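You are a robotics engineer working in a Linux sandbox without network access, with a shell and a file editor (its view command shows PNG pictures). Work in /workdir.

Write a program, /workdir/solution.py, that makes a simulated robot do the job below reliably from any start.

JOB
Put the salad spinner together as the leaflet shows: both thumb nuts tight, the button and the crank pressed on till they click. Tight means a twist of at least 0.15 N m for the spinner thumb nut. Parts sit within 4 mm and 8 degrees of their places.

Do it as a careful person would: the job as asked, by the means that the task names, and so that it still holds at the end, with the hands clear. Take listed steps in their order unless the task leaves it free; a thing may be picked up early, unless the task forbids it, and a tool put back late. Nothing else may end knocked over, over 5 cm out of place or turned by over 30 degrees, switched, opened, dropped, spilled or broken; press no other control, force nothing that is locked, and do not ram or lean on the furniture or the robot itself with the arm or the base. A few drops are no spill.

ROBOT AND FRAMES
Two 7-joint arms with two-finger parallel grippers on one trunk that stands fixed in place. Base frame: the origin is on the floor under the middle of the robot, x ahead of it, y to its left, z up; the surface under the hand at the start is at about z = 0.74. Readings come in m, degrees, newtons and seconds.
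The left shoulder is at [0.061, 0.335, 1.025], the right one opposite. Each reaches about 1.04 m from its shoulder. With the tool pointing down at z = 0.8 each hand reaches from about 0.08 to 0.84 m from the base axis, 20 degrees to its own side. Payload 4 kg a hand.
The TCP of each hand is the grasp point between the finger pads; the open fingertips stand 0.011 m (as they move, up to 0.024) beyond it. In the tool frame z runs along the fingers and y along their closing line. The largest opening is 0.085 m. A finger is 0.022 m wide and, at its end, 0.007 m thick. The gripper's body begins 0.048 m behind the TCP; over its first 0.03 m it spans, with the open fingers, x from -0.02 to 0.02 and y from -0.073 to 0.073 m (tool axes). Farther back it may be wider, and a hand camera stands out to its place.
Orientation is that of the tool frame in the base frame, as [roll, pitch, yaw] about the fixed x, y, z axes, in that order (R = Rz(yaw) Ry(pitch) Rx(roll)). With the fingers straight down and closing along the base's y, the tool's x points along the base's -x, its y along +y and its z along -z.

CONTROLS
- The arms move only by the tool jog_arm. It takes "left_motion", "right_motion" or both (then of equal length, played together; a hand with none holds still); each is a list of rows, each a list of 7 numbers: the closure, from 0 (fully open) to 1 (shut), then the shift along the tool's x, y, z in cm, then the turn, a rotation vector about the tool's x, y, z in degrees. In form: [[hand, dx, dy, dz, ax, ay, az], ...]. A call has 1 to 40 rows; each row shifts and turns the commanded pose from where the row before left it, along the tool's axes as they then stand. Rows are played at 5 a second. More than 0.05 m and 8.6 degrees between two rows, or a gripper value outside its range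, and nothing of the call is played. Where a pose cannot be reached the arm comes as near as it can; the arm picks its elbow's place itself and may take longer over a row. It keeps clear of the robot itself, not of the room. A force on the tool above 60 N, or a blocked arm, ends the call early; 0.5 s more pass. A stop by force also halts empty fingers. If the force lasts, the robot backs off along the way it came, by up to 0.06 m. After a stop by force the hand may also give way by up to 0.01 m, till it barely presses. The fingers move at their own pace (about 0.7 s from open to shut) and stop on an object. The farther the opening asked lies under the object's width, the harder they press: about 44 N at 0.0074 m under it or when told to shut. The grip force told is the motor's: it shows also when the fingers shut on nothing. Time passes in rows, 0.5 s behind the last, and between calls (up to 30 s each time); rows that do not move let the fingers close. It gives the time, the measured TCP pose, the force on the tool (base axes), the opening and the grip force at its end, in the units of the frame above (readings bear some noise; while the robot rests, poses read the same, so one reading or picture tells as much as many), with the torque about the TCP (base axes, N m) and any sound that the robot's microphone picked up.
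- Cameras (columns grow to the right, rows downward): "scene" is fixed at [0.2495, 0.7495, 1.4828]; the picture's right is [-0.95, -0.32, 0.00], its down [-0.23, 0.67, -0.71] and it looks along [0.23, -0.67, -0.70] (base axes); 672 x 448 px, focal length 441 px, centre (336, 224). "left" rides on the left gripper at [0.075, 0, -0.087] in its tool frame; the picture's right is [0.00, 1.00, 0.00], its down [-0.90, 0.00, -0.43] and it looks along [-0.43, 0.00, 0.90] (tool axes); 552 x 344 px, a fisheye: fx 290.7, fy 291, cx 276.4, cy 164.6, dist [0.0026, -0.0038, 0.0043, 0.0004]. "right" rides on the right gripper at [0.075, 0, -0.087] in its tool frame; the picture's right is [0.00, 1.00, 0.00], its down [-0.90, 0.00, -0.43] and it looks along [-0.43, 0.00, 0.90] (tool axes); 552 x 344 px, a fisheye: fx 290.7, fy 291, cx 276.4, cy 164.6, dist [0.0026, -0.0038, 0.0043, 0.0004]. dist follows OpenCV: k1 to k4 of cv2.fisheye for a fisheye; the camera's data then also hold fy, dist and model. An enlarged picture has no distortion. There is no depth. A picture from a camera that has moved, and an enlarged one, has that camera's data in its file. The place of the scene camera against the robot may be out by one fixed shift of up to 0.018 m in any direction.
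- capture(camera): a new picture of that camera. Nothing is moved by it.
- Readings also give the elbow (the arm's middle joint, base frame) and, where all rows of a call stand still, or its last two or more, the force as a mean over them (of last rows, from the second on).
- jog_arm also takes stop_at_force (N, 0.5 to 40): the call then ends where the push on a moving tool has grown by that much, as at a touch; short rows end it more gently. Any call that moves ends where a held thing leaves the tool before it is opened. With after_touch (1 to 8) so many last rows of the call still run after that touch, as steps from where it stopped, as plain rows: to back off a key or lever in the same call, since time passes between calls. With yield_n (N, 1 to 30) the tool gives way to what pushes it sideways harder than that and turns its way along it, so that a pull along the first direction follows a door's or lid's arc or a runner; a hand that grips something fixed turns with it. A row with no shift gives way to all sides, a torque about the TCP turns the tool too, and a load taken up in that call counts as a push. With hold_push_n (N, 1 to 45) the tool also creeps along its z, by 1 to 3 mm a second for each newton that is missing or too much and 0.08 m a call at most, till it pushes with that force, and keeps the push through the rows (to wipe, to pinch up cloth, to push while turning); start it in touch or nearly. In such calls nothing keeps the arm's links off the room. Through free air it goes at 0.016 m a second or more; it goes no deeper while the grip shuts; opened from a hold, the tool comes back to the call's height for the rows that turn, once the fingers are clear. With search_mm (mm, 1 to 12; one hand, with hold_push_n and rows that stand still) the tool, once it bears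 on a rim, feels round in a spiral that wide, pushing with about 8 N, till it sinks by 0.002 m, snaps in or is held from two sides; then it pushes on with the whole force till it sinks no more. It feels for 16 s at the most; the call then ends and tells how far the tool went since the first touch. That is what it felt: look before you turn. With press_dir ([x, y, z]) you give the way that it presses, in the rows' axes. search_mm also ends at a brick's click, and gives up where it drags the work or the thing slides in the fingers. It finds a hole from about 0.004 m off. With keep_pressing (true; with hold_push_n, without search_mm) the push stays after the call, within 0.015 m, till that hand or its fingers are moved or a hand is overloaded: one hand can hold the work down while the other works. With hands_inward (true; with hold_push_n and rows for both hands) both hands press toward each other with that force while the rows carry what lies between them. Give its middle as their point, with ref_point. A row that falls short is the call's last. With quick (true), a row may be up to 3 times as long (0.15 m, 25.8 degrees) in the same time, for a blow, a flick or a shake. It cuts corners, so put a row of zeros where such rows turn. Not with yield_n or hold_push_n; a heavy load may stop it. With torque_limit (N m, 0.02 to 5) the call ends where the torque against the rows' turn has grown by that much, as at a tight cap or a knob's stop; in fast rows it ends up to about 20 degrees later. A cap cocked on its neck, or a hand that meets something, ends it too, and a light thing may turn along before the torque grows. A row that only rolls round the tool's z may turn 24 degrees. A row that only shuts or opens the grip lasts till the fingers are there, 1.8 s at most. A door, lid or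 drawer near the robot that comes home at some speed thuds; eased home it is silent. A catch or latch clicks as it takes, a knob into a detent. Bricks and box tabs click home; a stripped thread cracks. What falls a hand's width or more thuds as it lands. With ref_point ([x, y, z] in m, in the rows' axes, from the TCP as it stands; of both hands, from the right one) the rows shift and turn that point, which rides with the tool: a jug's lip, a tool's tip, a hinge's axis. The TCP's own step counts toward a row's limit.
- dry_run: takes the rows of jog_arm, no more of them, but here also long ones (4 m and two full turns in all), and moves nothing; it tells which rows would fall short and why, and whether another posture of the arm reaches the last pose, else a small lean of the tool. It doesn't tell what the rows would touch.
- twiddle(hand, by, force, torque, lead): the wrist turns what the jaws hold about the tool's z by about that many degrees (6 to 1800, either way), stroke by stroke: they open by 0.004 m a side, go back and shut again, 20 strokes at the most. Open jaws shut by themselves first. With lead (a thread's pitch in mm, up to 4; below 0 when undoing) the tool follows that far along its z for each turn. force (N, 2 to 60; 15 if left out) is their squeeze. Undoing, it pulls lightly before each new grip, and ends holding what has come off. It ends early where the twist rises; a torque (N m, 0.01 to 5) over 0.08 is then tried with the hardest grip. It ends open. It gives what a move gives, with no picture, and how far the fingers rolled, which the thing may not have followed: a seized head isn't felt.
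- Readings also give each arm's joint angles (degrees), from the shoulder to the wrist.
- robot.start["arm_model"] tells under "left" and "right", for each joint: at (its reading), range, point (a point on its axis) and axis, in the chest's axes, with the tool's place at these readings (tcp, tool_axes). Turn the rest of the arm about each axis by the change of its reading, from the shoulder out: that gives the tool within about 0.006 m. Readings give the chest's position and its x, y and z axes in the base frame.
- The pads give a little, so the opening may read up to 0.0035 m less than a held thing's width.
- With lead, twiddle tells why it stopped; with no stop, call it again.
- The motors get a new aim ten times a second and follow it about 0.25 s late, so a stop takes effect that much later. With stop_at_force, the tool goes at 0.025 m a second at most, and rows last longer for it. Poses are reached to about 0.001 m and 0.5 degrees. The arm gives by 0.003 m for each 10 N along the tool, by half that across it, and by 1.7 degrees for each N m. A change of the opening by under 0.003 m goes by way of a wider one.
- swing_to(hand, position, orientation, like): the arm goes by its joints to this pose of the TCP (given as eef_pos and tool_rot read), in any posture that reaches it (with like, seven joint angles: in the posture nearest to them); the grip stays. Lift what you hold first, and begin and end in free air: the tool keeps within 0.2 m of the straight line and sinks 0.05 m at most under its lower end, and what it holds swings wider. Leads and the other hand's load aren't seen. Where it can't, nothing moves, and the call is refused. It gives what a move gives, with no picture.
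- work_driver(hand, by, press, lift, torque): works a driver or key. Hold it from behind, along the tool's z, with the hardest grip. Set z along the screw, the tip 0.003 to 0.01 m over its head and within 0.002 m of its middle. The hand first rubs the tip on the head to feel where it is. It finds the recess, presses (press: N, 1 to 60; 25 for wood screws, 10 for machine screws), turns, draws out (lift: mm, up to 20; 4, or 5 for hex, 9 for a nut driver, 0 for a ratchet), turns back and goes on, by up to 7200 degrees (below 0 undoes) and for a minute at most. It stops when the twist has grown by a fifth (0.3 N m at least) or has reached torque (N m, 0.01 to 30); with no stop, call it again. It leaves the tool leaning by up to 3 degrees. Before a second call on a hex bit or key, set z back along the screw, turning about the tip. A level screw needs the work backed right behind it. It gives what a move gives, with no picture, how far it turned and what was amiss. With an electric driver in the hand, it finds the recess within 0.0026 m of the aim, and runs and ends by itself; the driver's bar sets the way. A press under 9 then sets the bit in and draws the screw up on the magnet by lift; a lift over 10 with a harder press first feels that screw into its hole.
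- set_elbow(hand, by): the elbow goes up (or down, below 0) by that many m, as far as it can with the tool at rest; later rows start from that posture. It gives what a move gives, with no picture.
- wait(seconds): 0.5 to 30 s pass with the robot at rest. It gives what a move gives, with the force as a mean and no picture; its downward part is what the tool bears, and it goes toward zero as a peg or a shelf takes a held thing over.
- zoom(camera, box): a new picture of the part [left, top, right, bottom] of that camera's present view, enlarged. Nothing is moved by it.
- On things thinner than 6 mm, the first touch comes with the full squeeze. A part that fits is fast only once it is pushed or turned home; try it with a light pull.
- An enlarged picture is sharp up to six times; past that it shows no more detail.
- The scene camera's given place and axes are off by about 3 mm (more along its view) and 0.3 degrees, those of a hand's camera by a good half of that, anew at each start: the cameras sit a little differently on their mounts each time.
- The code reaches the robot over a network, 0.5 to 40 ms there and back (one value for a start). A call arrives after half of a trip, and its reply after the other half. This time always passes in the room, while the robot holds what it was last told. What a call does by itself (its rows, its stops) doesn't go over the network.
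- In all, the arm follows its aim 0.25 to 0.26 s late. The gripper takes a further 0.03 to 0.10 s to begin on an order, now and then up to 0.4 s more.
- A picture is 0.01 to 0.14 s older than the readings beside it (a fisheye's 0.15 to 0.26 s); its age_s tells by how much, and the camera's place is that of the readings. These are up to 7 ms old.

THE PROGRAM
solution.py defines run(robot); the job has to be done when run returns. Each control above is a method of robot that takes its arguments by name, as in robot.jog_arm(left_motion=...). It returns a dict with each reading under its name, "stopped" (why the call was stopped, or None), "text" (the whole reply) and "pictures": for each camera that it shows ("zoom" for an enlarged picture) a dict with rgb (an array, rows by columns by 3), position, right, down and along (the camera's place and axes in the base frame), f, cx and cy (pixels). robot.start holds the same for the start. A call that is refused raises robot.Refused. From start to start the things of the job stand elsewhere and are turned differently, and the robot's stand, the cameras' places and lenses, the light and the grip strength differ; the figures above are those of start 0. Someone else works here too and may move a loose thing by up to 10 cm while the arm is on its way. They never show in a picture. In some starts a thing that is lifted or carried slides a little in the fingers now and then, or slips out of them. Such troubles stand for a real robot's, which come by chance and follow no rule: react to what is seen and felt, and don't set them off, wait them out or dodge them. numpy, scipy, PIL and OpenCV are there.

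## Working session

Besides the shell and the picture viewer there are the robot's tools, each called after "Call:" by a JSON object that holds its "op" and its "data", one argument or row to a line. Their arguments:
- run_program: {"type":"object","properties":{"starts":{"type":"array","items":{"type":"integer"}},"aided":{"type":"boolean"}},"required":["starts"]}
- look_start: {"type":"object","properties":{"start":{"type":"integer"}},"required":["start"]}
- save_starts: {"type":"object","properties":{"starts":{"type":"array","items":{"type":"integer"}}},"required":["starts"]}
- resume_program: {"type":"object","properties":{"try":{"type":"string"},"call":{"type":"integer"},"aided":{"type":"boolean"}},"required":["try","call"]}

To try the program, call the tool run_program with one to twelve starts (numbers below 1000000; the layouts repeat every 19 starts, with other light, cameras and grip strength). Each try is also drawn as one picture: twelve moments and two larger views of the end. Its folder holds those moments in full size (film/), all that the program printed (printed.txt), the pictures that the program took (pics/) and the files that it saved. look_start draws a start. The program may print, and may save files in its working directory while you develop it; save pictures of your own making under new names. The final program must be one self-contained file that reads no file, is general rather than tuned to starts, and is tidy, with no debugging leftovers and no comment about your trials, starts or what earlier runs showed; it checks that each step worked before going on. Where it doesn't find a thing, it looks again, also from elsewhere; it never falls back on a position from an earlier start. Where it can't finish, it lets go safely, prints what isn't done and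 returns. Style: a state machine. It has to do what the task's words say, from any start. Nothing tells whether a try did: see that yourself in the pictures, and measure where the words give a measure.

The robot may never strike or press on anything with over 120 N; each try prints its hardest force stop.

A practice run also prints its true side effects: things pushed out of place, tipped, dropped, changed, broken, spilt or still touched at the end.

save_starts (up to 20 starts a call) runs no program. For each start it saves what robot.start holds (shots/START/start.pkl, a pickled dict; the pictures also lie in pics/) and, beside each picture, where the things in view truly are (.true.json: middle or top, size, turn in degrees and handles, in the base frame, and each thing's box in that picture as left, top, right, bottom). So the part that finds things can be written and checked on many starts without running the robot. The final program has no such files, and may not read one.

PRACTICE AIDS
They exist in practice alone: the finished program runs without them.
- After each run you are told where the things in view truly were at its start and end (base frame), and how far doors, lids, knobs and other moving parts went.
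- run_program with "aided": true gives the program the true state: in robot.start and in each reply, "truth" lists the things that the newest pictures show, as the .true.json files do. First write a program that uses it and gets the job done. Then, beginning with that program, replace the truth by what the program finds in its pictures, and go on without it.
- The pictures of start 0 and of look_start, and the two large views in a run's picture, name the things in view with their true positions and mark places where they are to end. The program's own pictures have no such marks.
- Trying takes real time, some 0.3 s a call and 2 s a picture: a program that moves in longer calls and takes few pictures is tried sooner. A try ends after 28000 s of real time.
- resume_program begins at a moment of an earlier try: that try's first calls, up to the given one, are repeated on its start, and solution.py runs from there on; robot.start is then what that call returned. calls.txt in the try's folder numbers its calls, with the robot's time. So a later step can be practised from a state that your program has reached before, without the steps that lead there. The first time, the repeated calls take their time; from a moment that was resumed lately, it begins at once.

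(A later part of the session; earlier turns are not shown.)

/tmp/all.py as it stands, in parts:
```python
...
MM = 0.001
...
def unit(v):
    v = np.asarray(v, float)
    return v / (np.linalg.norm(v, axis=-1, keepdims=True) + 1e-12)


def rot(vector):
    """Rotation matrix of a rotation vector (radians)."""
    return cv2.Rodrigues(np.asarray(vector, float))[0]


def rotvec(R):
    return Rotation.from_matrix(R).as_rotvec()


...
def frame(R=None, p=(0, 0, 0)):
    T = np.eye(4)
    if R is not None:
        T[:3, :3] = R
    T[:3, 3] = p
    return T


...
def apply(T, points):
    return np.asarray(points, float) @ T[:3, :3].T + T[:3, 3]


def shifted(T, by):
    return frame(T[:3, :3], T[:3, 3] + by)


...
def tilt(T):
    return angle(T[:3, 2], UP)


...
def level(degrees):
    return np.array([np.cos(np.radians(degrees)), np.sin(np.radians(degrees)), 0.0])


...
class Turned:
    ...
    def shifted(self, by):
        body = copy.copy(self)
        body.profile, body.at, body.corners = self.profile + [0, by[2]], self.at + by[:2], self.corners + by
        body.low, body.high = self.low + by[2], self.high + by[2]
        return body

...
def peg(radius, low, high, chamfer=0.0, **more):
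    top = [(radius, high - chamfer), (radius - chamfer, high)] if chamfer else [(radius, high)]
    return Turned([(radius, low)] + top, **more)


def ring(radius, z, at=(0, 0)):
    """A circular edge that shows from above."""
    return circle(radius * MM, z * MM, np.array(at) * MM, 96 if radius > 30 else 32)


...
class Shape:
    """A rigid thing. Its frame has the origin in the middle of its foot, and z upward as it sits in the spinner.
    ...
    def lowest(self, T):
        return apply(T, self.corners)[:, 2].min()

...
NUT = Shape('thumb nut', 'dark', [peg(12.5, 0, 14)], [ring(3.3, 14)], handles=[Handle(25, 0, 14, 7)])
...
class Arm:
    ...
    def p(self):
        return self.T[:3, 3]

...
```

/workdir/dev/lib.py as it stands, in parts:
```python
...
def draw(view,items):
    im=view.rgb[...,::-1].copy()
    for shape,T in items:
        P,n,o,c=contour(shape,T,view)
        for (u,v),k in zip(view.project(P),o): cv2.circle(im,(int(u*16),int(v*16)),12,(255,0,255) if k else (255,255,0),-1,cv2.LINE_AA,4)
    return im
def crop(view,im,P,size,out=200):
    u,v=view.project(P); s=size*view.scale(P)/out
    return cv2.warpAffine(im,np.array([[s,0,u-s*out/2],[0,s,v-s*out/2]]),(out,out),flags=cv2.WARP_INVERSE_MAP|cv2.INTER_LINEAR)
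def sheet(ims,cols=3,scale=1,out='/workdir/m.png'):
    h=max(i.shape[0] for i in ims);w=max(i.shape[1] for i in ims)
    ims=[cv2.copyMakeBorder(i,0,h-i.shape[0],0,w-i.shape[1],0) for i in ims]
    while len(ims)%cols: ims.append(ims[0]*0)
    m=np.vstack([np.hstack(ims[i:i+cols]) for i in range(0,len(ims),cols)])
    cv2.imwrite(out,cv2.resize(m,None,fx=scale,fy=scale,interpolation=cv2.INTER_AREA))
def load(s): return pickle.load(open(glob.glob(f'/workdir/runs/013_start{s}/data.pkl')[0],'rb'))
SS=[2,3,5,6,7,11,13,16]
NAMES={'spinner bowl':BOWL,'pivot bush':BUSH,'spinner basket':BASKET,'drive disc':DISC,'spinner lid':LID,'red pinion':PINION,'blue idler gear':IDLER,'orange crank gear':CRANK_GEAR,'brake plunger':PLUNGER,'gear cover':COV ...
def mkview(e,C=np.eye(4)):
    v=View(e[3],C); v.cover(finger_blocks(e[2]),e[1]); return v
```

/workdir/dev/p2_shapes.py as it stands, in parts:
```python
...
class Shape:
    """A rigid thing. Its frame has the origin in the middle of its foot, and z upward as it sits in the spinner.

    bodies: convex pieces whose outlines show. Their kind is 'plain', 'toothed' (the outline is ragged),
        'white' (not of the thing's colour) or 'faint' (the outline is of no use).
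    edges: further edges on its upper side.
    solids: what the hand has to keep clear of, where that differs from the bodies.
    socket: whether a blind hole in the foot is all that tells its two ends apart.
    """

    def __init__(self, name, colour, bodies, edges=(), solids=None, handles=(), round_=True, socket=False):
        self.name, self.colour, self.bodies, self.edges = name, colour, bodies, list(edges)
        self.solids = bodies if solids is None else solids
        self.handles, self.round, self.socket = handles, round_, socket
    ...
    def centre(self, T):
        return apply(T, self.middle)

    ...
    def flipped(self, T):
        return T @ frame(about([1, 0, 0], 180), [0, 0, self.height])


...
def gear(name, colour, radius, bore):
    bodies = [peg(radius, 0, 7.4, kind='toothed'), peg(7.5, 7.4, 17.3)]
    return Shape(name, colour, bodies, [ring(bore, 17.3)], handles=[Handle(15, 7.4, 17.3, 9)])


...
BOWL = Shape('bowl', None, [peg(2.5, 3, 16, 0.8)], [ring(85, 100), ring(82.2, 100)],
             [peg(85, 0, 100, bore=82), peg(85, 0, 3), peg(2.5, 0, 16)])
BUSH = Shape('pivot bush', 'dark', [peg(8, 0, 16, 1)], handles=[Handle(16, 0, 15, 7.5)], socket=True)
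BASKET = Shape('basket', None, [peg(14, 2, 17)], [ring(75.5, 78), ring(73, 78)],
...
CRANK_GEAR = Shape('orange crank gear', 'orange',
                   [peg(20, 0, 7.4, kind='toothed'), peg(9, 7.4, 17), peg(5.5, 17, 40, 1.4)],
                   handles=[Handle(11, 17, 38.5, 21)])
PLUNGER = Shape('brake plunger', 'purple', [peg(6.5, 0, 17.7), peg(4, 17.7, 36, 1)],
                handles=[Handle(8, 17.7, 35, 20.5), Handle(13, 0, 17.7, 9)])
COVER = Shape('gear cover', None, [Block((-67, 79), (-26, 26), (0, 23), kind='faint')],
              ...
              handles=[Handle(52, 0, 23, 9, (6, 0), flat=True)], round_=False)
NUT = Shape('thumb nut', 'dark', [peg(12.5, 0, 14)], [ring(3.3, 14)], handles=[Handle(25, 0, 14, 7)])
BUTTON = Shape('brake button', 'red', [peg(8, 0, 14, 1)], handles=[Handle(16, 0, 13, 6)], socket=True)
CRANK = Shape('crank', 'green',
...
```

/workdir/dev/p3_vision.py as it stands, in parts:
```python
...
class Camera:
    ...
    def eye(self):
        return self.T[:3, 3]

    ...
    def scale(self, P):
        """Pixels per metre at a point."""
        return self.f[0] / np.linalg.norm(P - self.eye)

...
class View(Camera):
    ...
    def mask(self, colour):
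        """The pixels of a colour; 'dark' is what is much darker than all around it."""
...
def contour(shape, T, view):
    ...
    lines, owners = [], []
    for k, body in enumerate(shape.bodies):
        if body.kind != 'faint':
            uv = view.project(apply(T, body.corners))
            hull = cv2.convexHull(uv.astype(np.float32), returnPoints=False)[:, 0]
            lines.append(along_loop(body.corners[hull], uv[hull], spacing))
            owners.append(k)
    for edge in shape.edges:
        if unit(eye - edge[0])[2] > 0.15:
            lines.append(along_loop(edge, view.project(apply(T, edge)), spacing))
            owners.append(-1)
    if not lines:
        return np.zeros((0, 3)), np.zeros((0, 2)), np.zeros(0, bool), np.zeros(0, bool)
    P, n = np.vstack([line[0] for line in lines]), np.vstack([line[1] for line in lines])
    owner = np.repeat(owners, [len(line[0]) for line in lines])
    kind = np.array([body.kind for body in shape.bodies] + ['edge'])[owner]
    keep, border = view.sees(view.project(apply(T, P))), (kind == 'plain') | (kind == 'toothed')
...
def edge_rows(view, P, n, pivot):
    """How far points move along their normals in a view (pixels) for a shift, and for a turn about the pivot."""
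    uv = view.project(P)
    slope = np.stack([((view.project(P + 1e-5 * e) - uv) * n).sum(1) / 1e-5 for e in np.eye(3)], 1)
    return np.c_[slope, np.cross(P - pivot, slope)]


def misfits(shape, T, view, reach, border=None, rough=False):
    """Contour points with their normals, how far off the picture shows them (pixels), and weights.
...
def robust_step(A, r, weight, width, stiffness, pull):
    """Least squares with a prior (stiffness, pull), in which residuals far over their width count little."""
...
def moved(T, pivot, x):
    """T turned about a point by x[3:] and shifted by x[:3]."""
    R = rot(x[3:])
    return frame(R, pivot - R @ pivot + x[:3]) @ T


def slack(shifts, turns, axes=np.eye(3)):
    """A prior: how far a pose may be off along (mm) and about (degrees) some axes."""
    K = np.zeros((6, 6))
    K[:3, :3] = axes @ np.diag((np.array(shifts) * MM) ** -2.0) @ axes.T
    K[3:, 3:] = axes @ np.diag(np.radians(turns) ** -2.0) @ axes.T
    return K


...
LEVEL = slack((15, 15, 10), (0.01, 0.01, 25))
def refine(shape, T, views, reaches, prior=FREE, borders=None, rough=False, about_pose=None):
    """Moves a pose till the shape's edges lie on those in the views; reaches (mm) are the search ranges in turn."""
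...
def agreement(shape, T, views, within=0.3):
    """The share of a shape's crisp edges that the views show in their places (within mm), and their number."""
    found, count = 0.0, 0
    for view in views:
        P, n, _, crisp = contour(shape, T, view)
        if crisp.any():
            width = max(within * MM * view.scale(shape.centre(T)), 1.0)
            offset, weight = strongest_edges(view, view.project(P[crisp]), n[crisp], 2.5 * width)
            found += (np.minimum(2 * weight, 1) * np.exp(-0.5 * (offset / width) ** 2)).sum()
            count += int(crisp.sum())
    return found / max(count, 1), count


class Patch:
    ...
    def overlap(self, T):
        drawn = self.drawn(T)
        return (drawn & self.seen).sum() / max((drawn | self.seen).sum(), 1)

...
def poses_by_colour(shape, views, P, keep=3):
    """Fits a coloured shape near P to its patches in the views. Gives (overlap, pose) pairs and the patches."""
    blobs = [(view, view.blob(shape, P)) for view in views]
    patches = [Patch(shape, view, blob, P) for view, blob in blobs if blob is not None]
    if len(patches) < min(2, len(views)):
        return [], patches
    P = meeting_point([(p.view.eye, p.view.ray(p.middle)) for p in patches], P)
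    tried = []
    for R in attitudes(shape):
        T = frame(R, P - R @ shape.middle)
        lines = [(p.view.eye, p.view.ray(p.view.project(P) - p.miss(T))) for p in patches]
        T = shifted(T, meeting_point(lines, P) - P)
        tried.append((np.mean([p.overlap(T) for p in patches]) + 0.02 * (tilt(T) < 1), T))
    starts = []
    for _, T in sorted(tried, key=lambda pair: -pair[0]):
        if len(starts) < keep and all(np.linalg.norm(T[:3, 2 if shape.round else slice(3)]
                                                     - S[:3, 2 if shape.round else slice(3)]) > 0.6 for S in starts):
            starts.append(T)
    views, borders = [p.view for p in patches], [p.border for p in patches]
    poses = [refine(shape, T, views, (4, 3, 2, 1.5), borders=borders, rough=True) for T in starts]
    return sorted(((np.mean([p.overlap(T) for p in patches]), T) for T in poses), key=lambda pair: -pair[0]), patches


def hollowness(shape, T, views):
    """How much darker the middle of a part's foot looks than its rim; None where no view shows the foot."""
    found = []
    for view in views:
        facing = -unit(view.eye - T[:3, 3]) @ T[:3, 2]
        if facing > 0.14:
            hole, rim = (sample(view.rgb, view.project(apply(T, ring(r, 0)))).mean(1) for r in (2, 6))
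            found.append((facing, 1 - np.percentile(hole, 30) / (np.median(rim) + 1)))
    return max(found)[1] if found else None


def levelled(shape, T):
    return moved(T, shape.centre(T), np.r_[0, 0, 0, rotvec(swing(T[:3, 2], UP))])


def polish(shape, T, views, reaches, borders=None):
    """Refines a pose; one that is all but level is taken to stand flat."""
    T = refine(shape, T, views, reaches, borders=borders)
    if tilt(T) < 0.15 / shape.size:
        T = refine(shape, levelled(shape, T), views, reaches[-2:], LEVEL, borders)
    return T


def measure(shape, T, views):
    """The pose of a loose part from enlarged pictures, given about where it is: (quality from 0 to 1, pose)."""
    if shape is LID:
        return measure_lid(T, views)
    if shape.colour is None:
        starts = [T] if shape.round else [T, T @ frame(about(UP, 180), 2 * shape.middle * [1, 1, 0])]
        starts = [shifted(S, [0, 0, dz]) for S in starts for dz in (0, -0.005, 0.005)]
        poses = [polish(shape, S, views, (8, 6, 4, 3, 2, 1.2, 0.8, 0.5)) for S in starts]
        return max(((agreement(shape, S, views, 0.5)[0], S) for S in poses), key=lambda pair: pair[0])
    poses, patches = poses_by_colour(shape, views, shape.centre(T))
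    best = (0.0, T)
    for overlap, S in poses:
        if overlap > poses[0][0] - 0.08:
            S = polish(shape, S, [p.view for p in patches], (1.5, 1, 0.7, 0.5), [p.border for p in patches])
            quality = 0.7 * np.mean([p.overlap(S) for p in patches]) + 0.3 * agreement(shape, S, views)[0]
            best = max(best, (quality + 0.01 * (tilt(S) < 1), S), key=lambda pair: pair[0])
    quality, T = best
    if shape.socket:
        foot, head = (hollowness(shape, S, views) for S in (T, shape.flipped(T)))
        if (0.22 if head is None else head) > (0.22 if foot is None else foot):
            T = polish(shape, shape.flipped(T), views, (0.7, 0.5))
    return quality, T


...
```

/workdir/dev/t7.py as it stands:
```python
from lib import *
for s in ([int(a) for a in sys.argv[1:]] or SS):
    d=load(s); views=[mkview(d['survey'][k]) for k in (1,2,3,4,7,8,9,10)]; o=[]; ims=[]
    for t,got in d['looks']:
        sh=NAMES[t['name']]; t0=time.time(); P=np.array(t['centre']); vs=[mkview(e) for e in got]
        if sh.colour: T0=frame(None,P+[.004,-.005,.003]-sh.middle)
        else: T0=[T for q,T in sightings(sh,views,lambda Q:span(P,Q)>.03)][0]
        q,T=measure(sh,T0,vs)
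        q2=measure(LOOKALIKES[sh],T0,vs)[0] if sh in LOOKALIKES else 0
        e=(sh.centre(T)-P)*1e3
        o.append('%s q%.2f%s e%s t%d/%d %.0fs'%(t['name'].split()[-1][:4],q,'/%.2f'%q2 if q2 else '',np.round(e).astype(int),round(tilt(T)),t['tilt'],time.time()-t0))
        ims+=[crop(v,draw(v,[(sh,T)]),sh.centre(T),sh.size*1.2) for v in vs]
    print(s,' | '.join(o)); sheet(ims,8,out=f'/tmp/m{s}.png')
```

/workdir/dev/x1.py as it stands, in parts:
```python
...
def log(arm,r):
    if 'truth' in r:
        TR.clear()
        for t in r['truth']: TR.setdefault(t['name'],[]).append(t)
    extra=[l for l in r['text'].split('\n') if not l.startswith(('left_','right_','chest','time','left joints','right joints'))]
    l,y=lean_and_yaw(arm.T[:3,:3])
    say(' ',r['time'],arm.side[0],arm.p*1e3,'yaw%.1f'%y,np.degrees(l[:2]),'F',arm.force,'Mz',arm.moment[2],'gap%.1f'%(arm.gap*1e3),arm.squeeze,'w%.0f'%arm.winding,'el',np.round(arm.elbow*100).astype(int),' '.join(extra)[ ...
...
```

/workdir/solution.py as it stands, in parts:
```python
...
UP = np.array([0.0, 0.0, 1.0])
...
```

View /tmp/m2.png

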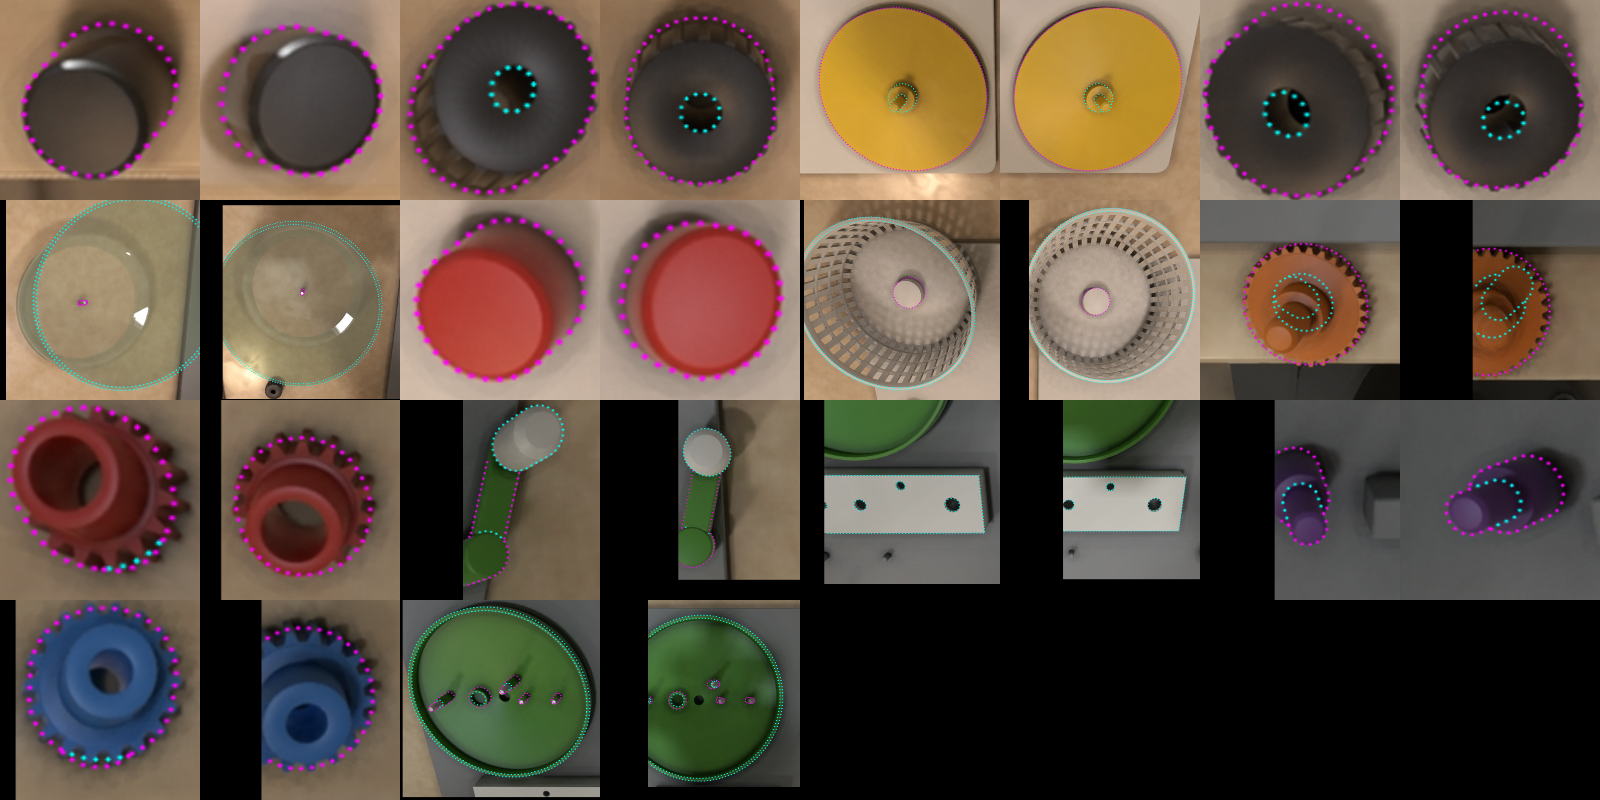

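```bash
cd /workdir/dev; python3 - <<'E'
s=open('p2_shapes.py').read()
s=s.replace("[ring(bore, 17.3)], handles","[ring(7.5, 17.3), ring(bore, 17.3), ring(bore, 0)],\n                 handles")
s=s.replace("[peg(8, 0, 16, 1)], handles","[peg(8, 0, 16, 1)], [ring(7, 16)], handles")
s=s.replace("[peg(8, 0, 14, 1)], handles","[peg(8, 0, 14, 1)], [ring(7, 14)], handles")
s=s.replace("peg(5.5, 17, 40, 1.4)],\n                   handles","peg(5.5, 17, 40, 1.4)],\n                   [ring(9, 17), ring(4.1, 40), ring(3.55, 0)], handles")
s=s.replace("peg(4, 17.7, 36, 1)],\n","peg(4, 17.7, 36, 1)], [ring(3, 36)],\n")
s=s.replace("[ring(3.3, 14)]","[ring(12.2, 14), ring(3.3, 14)]")
s=s.replace("edges: further edges on its upper side.","edges: further edges on its upper side, or on its foot.")
open('p2_shapes.py','w').write(s)
s=open('p3_vision.py').read()
s=s.replace("        if unit(eye - edge[0])[2] > 0.15:","        if unit(eye - edge[0])[2] * (1 if edge[0, 2] else -1) > 0.15:")
old=s[s.index("    starts = []\n    for _, T in sorted(tried"):s.index("def hollowness")]
new='''    views, borders = [p.view for p in patches], [p.border for p in patches]
    axes, starts = 2 if shape.round else slice(3), []
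    for _, T in sorted(tried, key=lambda pair: -pair[0]):
        if len(starts) < keep and all(np.linalg.norm((T - S)[:3, axes]) > 0.5 for S in starts):
            starts.append(T)
    poses = [refine(shape, T, views, (4, 3, 2, 1.5), borders=borders, rough=True) for T in starts]
    if shape.round:
        poses.append(refine(shape, tried[0][1], views, (4, 3, 2, 1.5), LEVEL, borders, rough=True))
    return sorted(((np.mean([p.overlap(T) for p in patches]), T) for T in poses), key=lambda pair: -pair[0]), patches


'''
s=s.replace(old,new)
old=s[s.index("def polish"):s.index("def measure(")]
new='''def polish(shape, T, views, reaches, borders=None):
    """Refines a pose; one that is all but level is taken to stand flat."""
    if tilt(T) < 0.1 and shape.size < 0.1:
        T = refine(shape, T, views, reaches, LEVEL, borders)
    T = refine(shape, T, views, reaches, borders=borders)
    if tilt(T) < 0.17 / shape.size:
        T = refine(shape, levelled(shape, T), views, reaches[-2:], LEVEL, borders)
    return T


'''
s=s.replace(old,new)
s=s.replace("poses_by_colour(shape, views, shape.centre(T))\n    best","poses_by_colour(shape, views, shape.centre(T), 5)\n    best")
s=s.replace("poses[0][0] - 0.08","poses[0][0] - 0.12").replace("(1.5, 1, 0.7, 0.5), [p.border","(2, 1.5, 1, 0.7, 0.5), [p.border")
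s=s.replace("quality = 0.7 * np.mean([p.overlap(S) for p in patches]) + 0.3 * agreement","quality = 0.6 * np.mean([p.overlap(S) for p in patches]) + 0.4 * agreement")
s=s.replace("quality + 0.01 * (tilt(S) < 1)","quality + 0.02 * (tilt(S) < 1)")
s=s.replace("return found / max(count, 1), count","return found / (count + 8), count")
open('p3_vision.py','w').write(s)
E
cat >> lib.py <<'E'
def truecal(d):
    out={}
    for side,names in (('left',('drive disc','spinner basket','spinner bowl')),('right',('spinner lid','gear cover'))):
        C=np.eye(4); items=[]
        for t,got in d['looks']:
            if t['name'] in names and got[0][0]==side and t['tilt']==0 and t['name']!='gear cover':
                sh=NAMES[t['name']]; vs=[mkview(e) for e in got]; P=np.array(t['centre'])
                T=measure(sh,frame(None,P-sh.middle),vs)[1]; T=levelled(sh,T); T=shifted(T,P-sh.centre(T)); 
                if sh is not BOWL: T[2,3]=t['foot_top_z'][0]
                items.append((sh,T,vs))
        for reach in np.array((6,5,4,3,2,1.5,1,.7,.5))*MM:
            terms=[]
            for sh,T,vs in items:
                for view in vs:
                    view.T=view.told@C; P,n,o,w=misfits(sh,T,view,reach); own=-edge_rows(view,P,n,view.eye); ax=view.T[:3,:3]
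                    terms.append((np.c_[own[:,:3]@ax,own[:,3:]@ax],o,w,np.full(len(P),max(.4*reach*view.scale(sh.centre(T)),1.5))))
            x=robust_step(*(np.concatenate(c) for c in zip(*terms)),slack((1.5,)*3,(.2,)*3),np.r_[-C[:3,3],-rotvec(C[:3,:3])]); C=C@frame(rot(x[3:]),x[:3])
        out[side]=C
    return out
E
sed -i 's/o=\[\]; ims=\[\]/o=[]; ims=[]; CC=truecal(d)/; s/vs=\[mkview(e) for e in got\]/vs=[mkview(e,CC[e[0]]) for e in got]/; s/ %.0fs/ /; s/,time.time()-t0))/))/' t7.py
(python3 t7.py 2 3 5 6 > /tmp/a.txt &) ; python3 t7.py 7 11 13 16; sleep 8; cat /tmp/a.txt
```

```text
7 nut q0.79/0.45 e[1 0 1] t0/0  | butt q0.77/0.54 e[1 0 1] t0/0  | bush q0.81/0.49 e[0 0 1] t0/0  | disc q0.97 e[0 0 0] t0/0  | bowl q0.86 e[0 0 0] t0/0  | nut q0.82/0.46 e[0 0 0] t0/0  | bask q0.74 e[0 0 0] t0/0  | plun q0.82 e[0 0 1] t89/90  | cove q0.90 e[0 0 1] t0/0  | gear q0.88 e[0 0 1] t0/0  | gear q0.83 e[0 0 2] t0/0  | lid q0.83 e[0 0 0] t0/0  | cran q0.78 e[0 0 1] t21/22  | pini q0.82/0.71 e[ 0 -1  1] t0/0 
11 butt q0.78/0.54 e[1 0 0] t0/0  | nut q0.81/0.46 e[0 0 0] t0/0  | disc q0.96 e[0 0 0] t0/0  | bowl q0.74 e[0 0 0] t0/0  | nut q0.80 e[0 0 0] t0/0  | bush q0.76/0.51 e[0 0 0] t0/0  | bask q0.76 e[0 0 0] t0/0  | gear q0.78 e[0 0 1] t19/20  | pini q0.76/0.69 e[-1  0  2] t0/0  | cove q0.85 e[-1  0  1] t0/0  | cran q0.78 e[0 0 0] t89/89  | plun q0.80 e[0 0 2] t0/0  | lid q0.66 e[0 0 0] t0/0  | gear q0.79 e[0 0 1] t0/0 
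13 nut q0.80/0.47 e[0 0 0] t0/0  | butt q0.80/0.55 e[0 0 0] t0/0  | disc q0.95 e[0 0 1] t0/0  | bowl q0.86 e[0 0 0] t0/0  | bask q0.79 e[0 0 0] t0/0  | nut q0.81/0.47 e[0 0 1] t0/0  | bush q0.80/0.52 e[0 0 1] t0/0  | gear q0.88 e[2 0 5] t0/0  | plun q0.80 e[ 2 -2  6] t90/90  | cove q0.55 e[ 0  1 -1] t5/0  | pini q0.81/0.65 e[2 0 7] t0/0  | cran q0.74 e[ 2 -2  3] t92/90  | lid q0.80 e[1 0 6] t0/0  | gear q0.70 e[2 0 5] t0/0 
16 butt q0.70/0.52 e[0 0 0] t0/0  | disc q0.92 e[0 0 0] t0/0  | bask q0.78 e[ 0  1 -1] t6/5  | bowl q0.87 e[0 0 0] t0/0  | nut q0.81/0.48 e[0 0 0] t0/0  | nut q0.81/0.47 e[ 0  0 -1] t0/0  | bush q0.69/0.56 e[ 0  1 -6] t89/90  | gear q0.90 e[ 0 -1  0] t33/33  | gear q0.83 e[0 0 2] t0/0  | plun q0.72 e[-1  0  1] t0/0  | pini q0.90/0.61 e[0 0 1] t32/31  | cran q0.73 e[0 0 0] t91/90  | cove q0.90 e[0 0 1] t0/0  | lid q0.86 e[0 0 0] t0/0 
2 bush q0.76/0.51 e[0 0 1] t0/0  | nut q0.82/0.49 e[0 0 0] t0/0  | disc q0.94 e[0 0 0] t0/0  | nut q0.76/0.45 e[1 0 1] t0/0  | bowl q0.79 e[0 0 0] t0/0  | butt q0.84/0.59 e[0 0 1] t0/0  | bask q0.79 e[0 0 0] t0/0  | gear q0.83 e[0 0 1] t0/0  | pini q0.87/0.70 e[0 0 0] t0/0  | cran q0.84 e[0 0 0] t21/22  | cove q0.94 e[0 0 1] t0/0  | plun q0.83 e[0 0 0] t0/0  | gear q0.89 e[0 0 1] t0/0  | lid q0.73 e[ 0 -1 -1] t1/0 
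3 nut q0.82/0.50 e[0 0 0] t0/0  | bush q0.79/0.57 e[ 0 -1 -1] t90/90  | butt q0.82/0.59 e[0 0 0] t0/0  | disc q0.92 e[0 0 0] t0/0  | nut q0.83/0.47 e[1 0 1] t0/0  | bowl q0.88 e[0 0 0] t0/0  | bask q0.78 e[0 0 0] t0/0  | pini q0.92/0.62 e[0 0 0] t30/29  | gear q0.85 e[ 0 -1  1] t0/0  | plun q0.76 e[0 0 2] t0/0  | cove q0.88 e[0 0 1] t0/0  | lid q0.86 e[0 0 0] t0/0  | cran q0.81 e[0 0 0] t91/90  | gear q0.89 e[0 0 1] t0/0 
5 butt q0.79/0.55 e[ 0  0 -1] t0/0  | nut q0.78/0.44 e[ 0 -1  0] t0/0  | disc q0.94 e[0 0 0] t0/0  | bask q0.75 e[0 0 0] t0/0  | bowl q0.89 e[0 0 0] t0/0  | nut q0.78/0.49 e[0 0 1] t0/0  | bush q0.76/0.54 e[0 0 1] t0/0  | plun q0.79 e[-1  0  1] t0/0  | pini q0.87/0.67 e[0 1 1] t0/0  | cove q0.68 e[0 0 1] t7/7  | gear q0.82 e[0 0 3] t0/0  | gear q0.86 e[0 1 2] t0/0  | lid q0.69 e[0 0 2] t1/0  | cran q0.79 e[0 0 0] t92/90 
6 nut q0.79 e[0 0 0] t0/0  | disc q0.94 e[0 0 0] t0/0  | bask q0.79 e[0 0 0] t5/5  | bowl q0.87 e[0 0 0] t0/0  | butt q0.80/0.57 e[ 0  0 -1] t0/0  | bush q0.77/0.62 e[ 0  1 -2] t89/90  | nut q0.71/0.46 e[ 0 -1 -3] t45/45  | gear q0.66 e[3 1 2] t0/13  | pini q0.78/0.68 e[-1  0  1] t0/0  | plun q0.71 e[-1  0  3] t0/0  | cove q0.46 e[0 1 3] t0/0  | gear q0.78 e[-1  1  1] t34/33  | cran q0.78 e[0 0 1] t21/22  | lid q0.64 e[0 0 2] t2/0 
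```

```bash
cd /workdir/dev; python3 - <<'E'
import cv2,numpy as np
def cell(s,k):
    m=cv2.imread(f'/tmp/m{s}.png'); r,c=divmod(k*2,8); return m[r*200:r*200+200,c*200:c*200+400]
rows=[np.hstack([cell(16,6),cell(6,7),cell(6,6)]),np.hstack([cell(13,9),cell(13,12),cell(6,10)]),np.hstack([cell(16,9),cell(16,11),cell(6,13)])]
cv2.imwrite('/workdir/m.png',np.vstack(rows))
E
```

```text
(no output)
```

View /workdir/m.png

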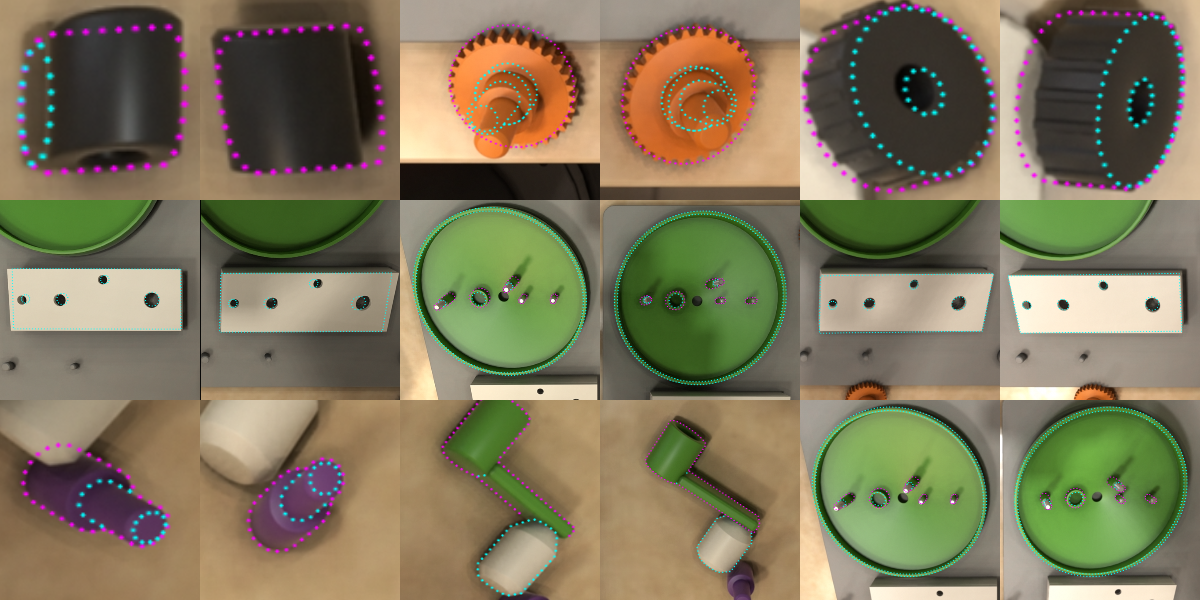

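```bash
cd /workdir/dev; python3 - <<'E'
s=open('p3_vision.py').read()
old=s[s.index("    poses, patches = poses_by_colour(shape, views, shape.centre(T), 5)"):s.index("    if shape.socket:")]
new='''    poses, patches = poses_by_colour(shape, views, shape.centre(T), 7)
    if not poses:
        return 0.0, T

    def rated(S):
        S = polish(shape, S, [p.view for p in patches], (2, 1.5, 1, 0.7, 0.5), [p.border for p in patches])
        fit = 0.6 * np.mean([p.overlap(S) for p in patches]) + 0.4 * agreement(shape, S, views)[0]
        return fit + 0.02 * (tilt(S) < 1) - 20 * max(0.0, TABLE - 0.003 - shape.lowest(S)), S

    quality, T = max((rated(S) for overlap, S in poses if overlap > poses[0][0] - 0.12), key=lambda pair: pair[0])
    turns = [level(a) * np.radians(13) for a in range(0, 360, 60)] + [UP * a for a in (-0.4, 0.4, np.pi / 2)]
    others = [rated(moved(T, apply(T, [0, 0, 0.006]), np.r_[0, 0, 0, turn])) for turn in turns]
    quality, T = max([(quality, T)] + others, key=lambda pair: pair[0])
'''
s=s.replace(old,new)
open('p3_vision.py','w').write(s)
E
time ((python3 t7.py 2 3 5 6 > /tmp/a.txt &) ; python3 t7.py 7 11 13 16 > /tmp/b.txt; sleep 8); cat /tmp/a.txt /tmp/b.txt | python3 -c "
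import sys,re
for l in sys.stdin:
    s,r=l.split(' ',1); o=[]
    for e in r.split('|'):
        m=re.search(r'q([\d.]+).*e\[(.*)\] t(\d+)/(\d+)',e); v=[abs(int(x)) for x in m[2].split()]
        if max(v)>2 or abs(int(m[3])-int(m[4]))>3 or float(m[1])<.7: o.append(e.strip())
    print(s,' | '.join(o))"
```

```text
2 
3 
5 cove q0.68 e[0 0 1] t7/7 | gear q0.83 e[0 0 3] t0/0 | lid q0.69 e[0 0 2] t1/0
6 nut q0.70/0.46 e[ 1  0 -4] t15/45 | plun q0.72 e[-1  0  3] t0/0 | cove q0.46 e[0 1 3] t0/0 | lid q0.64 e[0 0 2] t2/0
7 
11 lid q0.66 e[0 0 0] t0/0
13 gear q0.89 e[2 0 5] t0/0 | plun q0.81 e[ 2 -2  6] t90/90 | cove q0.55 e[ 0  1 -1] t5/0 | pini q0.81/0.69 e[2 0 7] t0/0 | cran q0.74 e[ 2 -2  3] t91/90 | lid q0.80 e[1 0 6] t0/0 | gear q0.78 e[1 1 4] t0/0
16 bush q0.63/0.37 e[ 0  1 -6] t89/90
real	1m45.611s
user	1m35.319s
sys	0m1.222s
```

```bash
cd /workdir/dev; cat > t8.py <<'E'
from lib import *
ims=[]
for s,k in ((16,6),(6,6),(6,5),(3,1)):
    d=load(s); CC=truecal(d); t,got=d['looks'][k]; sh=NAMES[t['name']]; P=np.array(t['centre']); vs=[mkview(e,CC[e[0]]) for e in got]; print(t)
    poses,patches=poses_by_colour(sh,vs,P,7)
    for ov,S in poses[:4]:
        S2=polish(sh,S,vs,(2,1.5,1,.7,.5),[p.border for p in patches]); print('%.2f'%ov,S[:3,2],(sh.centre(S)-P)*1e3,'->',S2[:3,2],(sh.centre(S2)-P)*1e3,'%.2f %.2f'%(np.mean([p.overlap(S2) for p in patches]),agreement(sh,S2,vs)[0]))
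    for p in patches:
        v=p.view; ims+=[crop(v,(np.sqrt(v.rgb[...,::-1]/255.)*255).astype(np.uint8),P,.04),crop(v,cv2.cvtColor(p.blob*255,cv2.COLOR_GRAY2BGR),P,.04)]
sheet(ims,4,.9)
E
python3 t8.py
```

```text
{'name': 'pivot bush', 'centre': [0.601, 0.222, 0.748], 'size': [0.016, 0.016, 0.016], 'yaw': 92.0, 'tilt': 90, 'foot_top_z': [0.738, 0.758]}
0.85 [ 0.1 -1.   0. ] [ 0.1  0.2 -6.2] -> [ 0.1 -1.  -0. ] [-0.2  0.6 -6.5] 0.82 0.49
0.85 [-0.  1. -0.] [ 0.2  0.5 -6.2] -> [-0.1  1.   0. ] [-0.3  0.7 -6.3] 0.83 0.50
0.85 [0.9 0.  0.4] [ 1.5 -0.  -8.2] -> [1.  0.  0.2] [ 1.6 -1.  -5.6] 0.81 0.49
0.84 [-0.6  0.   0.8] [ 0.8  0.2 -5.8] -> [-0.4 -0.   0.9] [ 0.4  0.7 -5.1] 0.82 0.24
{'name': 'spinner thumb nut', 'centre': [0.619, 0.099, 0.752], 'size': [0.025, 0.025, 0.014], 'yaw': -16.0, 'tilt': 45, 'foot_top_z': [0.735, 0.768]}
0.89 [-0.3  0.2  0.9] [ 1.2 -0.6 -4. ] -> [-0.3  0.2  0.9] [ 1.2 -0.4 -3.6] 0.89 0.40
0.89 [0.4 0.3 0.9] [ 0.9 -0.6 -3.8] -> [0.3 0.3 0.9] [ 0.8 -0.4 -3.7] 0.90 0.37
0.89 [-0.2  0.3  1. ] [ 0.8 -0.8 -3.5] -> [-0.1  0.2  1. ] [ 0.8 -0.4 -3.6] 0.89 0.41
0.89 [ 0.  -0.8  0.6] [ 0.2 -1.  -2.7] -> [ 0.  -0.7  0.7] [ 0.1 -0.5 -3.2] 0.88 0.47
{'name': 'pivot bush', 'centre': [0.58, 0.089, 0.748], 'size': [0.016, 0.016, 0.016], 'yaw': -1.0, 'tilt': 90, 'foot_top_z': [0.738, 0.758]}
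0.89 [-0. -1. -0.] [-0.   0.5 -1.5] -> [-0. -1. -0.] [-0.1  0.4 -0.9] 0.88 0.61
0.89 [0. 1. 0.] [-0.   0.8 -1.6] -> [0. 1. 0.] [-0.1  0.9 -1.6] 0.89 0.60
0.87 [-0.1 -0.8  0.5] [-0.1  0.4 -1.1] -> [-0.  -0.8  0.5] [-0.1  0.4 -0.6] 0.87 0.46
0.87 [ 0.  -0.8  0.5] [ 0.   0.5 -0.9] -> [ 0.  -0.8  0.6] [-0.2  0.3 -1.2] 0.86 0.48
{'name': 'pivot bush', 'centre': [0.3, 0.462, 0.748], 'size': [0.016, 0.016, 0.016], 'yaw': 54.0, 'tilt': 90, 'foot_top_z': [0.738, 0.758]}
0.90 [-0.8  0.6  0. ] [-0.2 -0.6 -1.3] -> [-0.8  0.6  0. ] [-0.3 -0.6 -0.9] 0.89 0.64
0.90 [ 0.8 -0.6 -0. ] [ 0.  -0.8 -1.7] -> [ 0.8 -0.6 -0. ] [-0.2 -0.8 -0.5] 0.87 0.64
0.85 [-0.6 -0.8 -0.2] [ 0.2 -0.7 -3.5] -> [-0.6 -0.8 -0.3] [ 0.1 -0.9 -2.1] 0.86 0.51
0.85 [-0.3  0.1  0.9] [-0.1 -0.3 -3.5] -> [-0.3  0.   1. ] [-0.1  0.1 -2.9] 0.83 0.28
```

View /workdir/m.png

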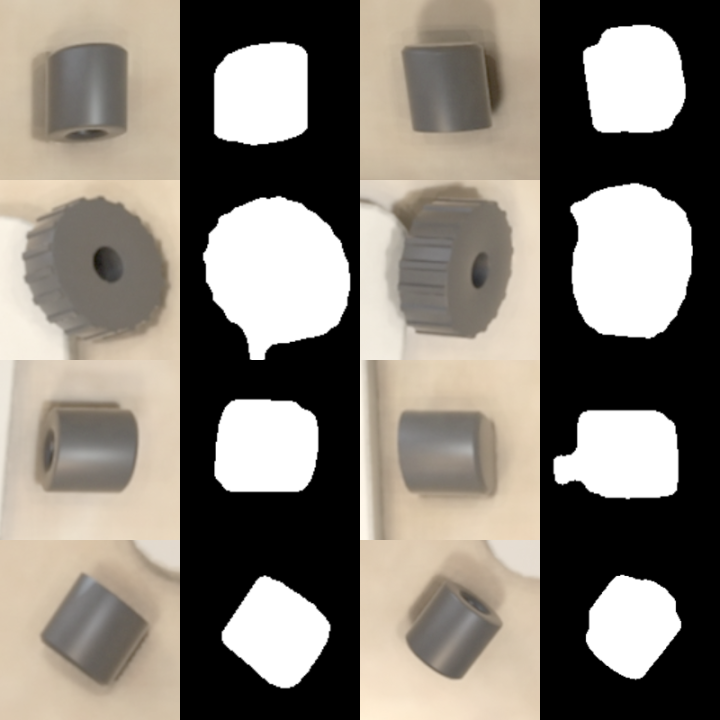

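```bash
cd /workdir/dev; cat > t9.py <<'E'
from lib import *
ims=[]
for s in SS:
    d=load(s)
    for t,got in d['looks']:
        if t['name']=='pivot bush':
            P=np.array(t['centre'])
            for e in got:
                v=mkview(e); c=crop(v,v.rgb[...,::-1].copy(),P,.04,110).astype(np.float32); c=cv2.GaussianBlur(c,(0,0),.8)
                r=np.log((c[...,0]+3)/(c[...,2]+3)); val=c.max(2); bg=np.median(r[val>np.percentile(val,60)])
                m=crop(v,v.mask('dark')*255,P,.04,110)
                ims+=[(np.sqrt(c/255)*255).astype(np.uint8),cv2.applyColorMap(np.clip((r-bg)*250+128,0,255).astype(np.uint8),cv2.COLORMAP_JET)*(m>0)[...,None].astype(np.uint8)]
sheet(ims,8)
E
python3 t9.py
```

```text
(no output)
```

View /workdir/m.png

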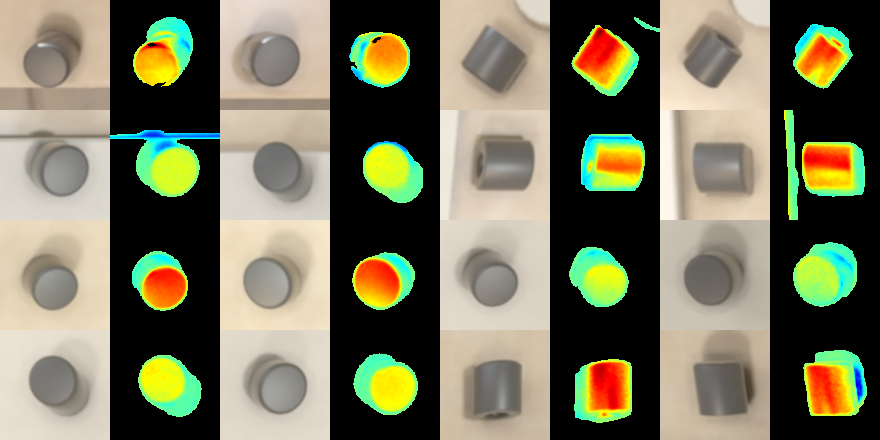

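```bash
cd /workdir/dev; python3 - <<'E'
s=open('p3_vision.py').read()
old=s[s.index("    def rated(S):"):s.index("    if shape.socket:")]
new='''    trust = 0.35 if shape.colour == 'dark' else 0.6

    def rated(S):
        S = polish(shape, S, [p.view for p in patches], (2, 1.3, 0.8, 0.5), [p.border for p in patches])
        fit = trust * np.mean([p.overlap(S) for p in patches]) + (1 - trust) * agreement(shape, S, views)[0]
        return fit + 0.02 * (tilt(S) < 1) - 10 * max(0.0, TABLE - 0.004 - shape.lowest(S)), S

    starts = [S for overlap, S in poses if overlap > poses[0][0] - 0.12]
    if shape.colour == 'dark':
        starts = [shifted(S, UP * rise) for S in starts for rise in (0, 0.003, 0.006)]
    quality, T = max(map(rated, starts), key=lambda pair: pair[0])
    nudges = [moved(T, apply(T, [0, 0, 0.006]), np.r_[0, 0, 0, level(a) * 0.22]) for a in range(0, 360, 60)]
    quality, T = max([(quality, T), *map(rated, nudges)], key=lambda pair: pair[0])
'''
s=s.replace(old,new)
open('p3_vision.py','w').write(s)
E
cat > flt.py <<'E'
import sys,re
for l in sys.stdin:
    s,r=l.split(' ',1); o=[]
    for e in r.split('|'):
        m=re.search(r'q([\d.]+).*e\[(.*)\] t(\d+)/(\d+)',e); v=[abs(int(x)) for x in m[2].split()]
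        if max(v)>2 or abs(int(m[3])-int(m[4]))>3 or float(m[1])<.7: o.append(e.strip())
    print(s,' | '.join(o))
E
time ((python3 t7.py 2 3 5 6 > /tmp/a.txt &) ; python3 t7.py 7 11 13 16 > /tmp/b.txt; sleep 8); cat /tmp/a.txt /tmp/b.txt | python3 flt.py
```

```text
2 nut q0.69/0.41 e[1 0 1] t0/0
3 
5 nut q0.69/0.42 e[ 0 -1  0] t0/0 | bush q0.69/0.43 e[0 0 1] t0/0 | cove q0.68 e[0 0 1] t7/7 | gear q0.83 e[0 0 3] t0/0 | lid q0.69 e[0 0 2] t1/0
6 nut q0.63/0.40 e[ 0  0 -1] t45/45 | plun q0.71 e[0 0 3] t0/0 | cove q0.46 e[0 1 3] t0/0 | lid q0.64 e[0 0 2] t2/0
7 
11 lid q0.66 e[0 0 0] t0/0
13 gear q0.88 e[2 0 5] t0/0 | plun q0.81 e[ 2 -2  6] t90/90 | cove q0.55 e[ 0  1 -1] t5/0 | pini q0.81/0.67 e[3 0 7] t0/0 | cran q0.74 e[ 2 -2  3] t90/90 | lid q0.80 e[1 0 6] t0/0 | gear q0.70 e[1 1 4] t9/0
16 bush q0.61/0.44 e[ 0  2 -1] t64/90
real	2m3.202s
user	1m51.385s
sys	0m1.451s
```

```bash
cd /workdir/dev; python3 - <<'E'
s=open('p2_shapes.py').read()
s=s.replace("[ring(7, 16)], handles","[ring(7, 16), ring(8, 0), ring(3, 0)],\n             handles")
s=s.replace("[ring(7, 14)], handles","[ring(7, 14), ring(8, 0), ring(4.2, 0)],\n               handles")
s=s.replace("[ring(12.2, 14), ring(3.3, 14)], handles","[ring(r, z) for r in (12.2, 3.3) for z in (0, 14)],\n            handles")
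open('p2_shapes.py','w').write(s)
s=open('p3_vision.py').read()
s=s.replace("return fit + 0.02 * (tilt(S) < 1) - 10","resting = tilt(S) < 1 or abs(tilt(S) - 90) < 4\n        return fit + 0.02 * resting - 10")
s=s.replace("    if shape.colour == 'dark':\n        starts = [shifted","    if shape.colour == 'dark':\n        starts += [shape.flipped(S) for S in starts if tilt(S) > 45 and shape.socket]\n        starts = [shifted")
open('p3_vision.py','w').write(s)
E
cat > t8.py <<'E'
from lib import *
ims=[]
for s,k in ((16,6),(6,6),(6,5),(3,1)):
    d=load(s); CC=truecal(d); t,got=d['looks'][k]; sh=NAMES[t['name']]; P=np.array(t['centre']); vs=[mkview(e,CC[e[0]]) for e in got]; t0=time.time()
    q,T=measure(sh,frame(None,P-sh.middle),vs); print(q,T[:3,2],tilt(T),(sh.centre(T)-P)*1e3,time.time()-t0,[hollowness(sh,S,vs) for S in (T,sh.flipped(T))])
    for v in vs: v.rgb=(np.sqrt(v.rgb/255.)*255).astype(np.uint8); ims+=[crop(v,draw(v,[(sh,T)]),P,.04)]
sheet(ims,4,1)
E
python3 t8.py
```

```text
0.6764921456133262 [1. 0. 0.] 88.65795070098642 [-0.3  0.7 -0.9] 1.3937530517578125 [np.float64(0.6810126582278482), None]
0.6223632920207093 [ 0.  -0.7  0.7] 44.823958282612494 [ 0.2  0.1 -1. ] 1.453934669494629 [None, np.float64(0.7836734693877552)]
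0.7276719465351297 [-0. -1.  0.] 89.16109689863737 [-0.1  0.7 -2.1] 1.4403612613677979 [np.float64(0.5374429223744293), np.float64(0.030042918454935785)]
0.7509099739809937 [-0.8  0.6  0. ] 88.12193795661783 [-0.3 -0.5 -0.6] 1.549431562423706 [np.float64(0.5956284153005464), None]
```

View /workdir/m.png

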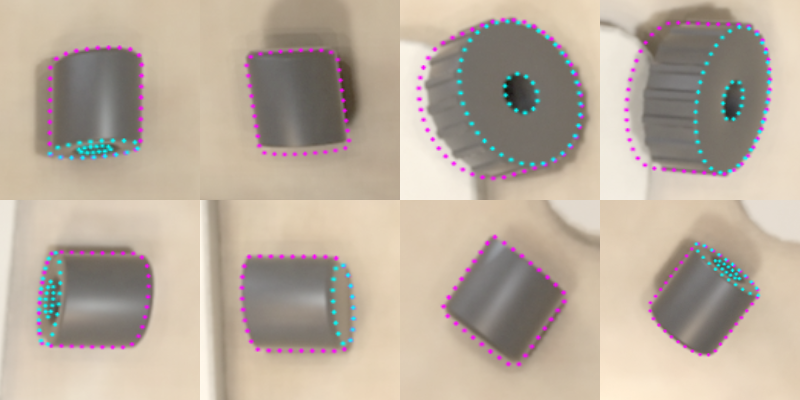

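```bash
cd /workdir/dev; cat > t9.py <<'E'
from lib import *
data=[]
for s in SS:
    d=load(s); CC=truecal(d)
    for t,got in d['looks']:
        if 'nut' in t['name']:
            P=np.array(t['centre']); vs=[mkview(e,CC[e[0]]) for e in got]; q,T=measure(NUT,frame(None,P-NUT.middle),vs); data.append((T,vs))
for lo in (0,1,1.5,2,2.5,3):
  o=[]
  for r in (12,12.25,12.5):
    sh=Shape('n','dark',[peg(r,lo,14)],[ring(r-.2,14),ring(3.3,14)])
    o.append('%.3f'%np.mean([agreement(sh,polish(sh,T,vs,(1,.7,.5)),vs)[0] for T,vs in data]))
  print(lo,o)
E
python3 t9.py; ls ../runs/009_start0 ../runs/009_start0/pics | head -40
```

```text
0 ['0.464', '0.545', '0.614']
1 ['0.468', '0.549', '0.612']
1.5 ['0.465', '0.551', '0.616']
2 ['0.470', '0.550', '0.617']
2.5 ['0.478', '0.551', '0.623']
3 ['0.464', '0.546', '0.630']
../runs/009_start0:
calls.txt
film
film.png
hand_blue.pkl
hand_blue.png
hand_cover.pkl
hand_cover.png
hand_orange.pkl
hand_orange.png
hand_pinion.pkl
hand_pinion.png
hand_plunger.pkl
hand_plunger.png
log.txt
on_blue.pkl
on_blue.png
on_cover.pkl
on_cover.png
on_orange.pkl
on_orange.png
on_pinion.pkl
on_pinion.png
on_plunger.pkl
on_plunger.png
pics
printed.txt
solution.py

../runs/009_start0/pics:
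110_zoom.json
110_zoom.png
119_zoom.json
119_zoom.png
129_zoom.json
129_zoom.png
138_zoom.json
138_zoom.png
153_zoom.json
153_zoom.png
```

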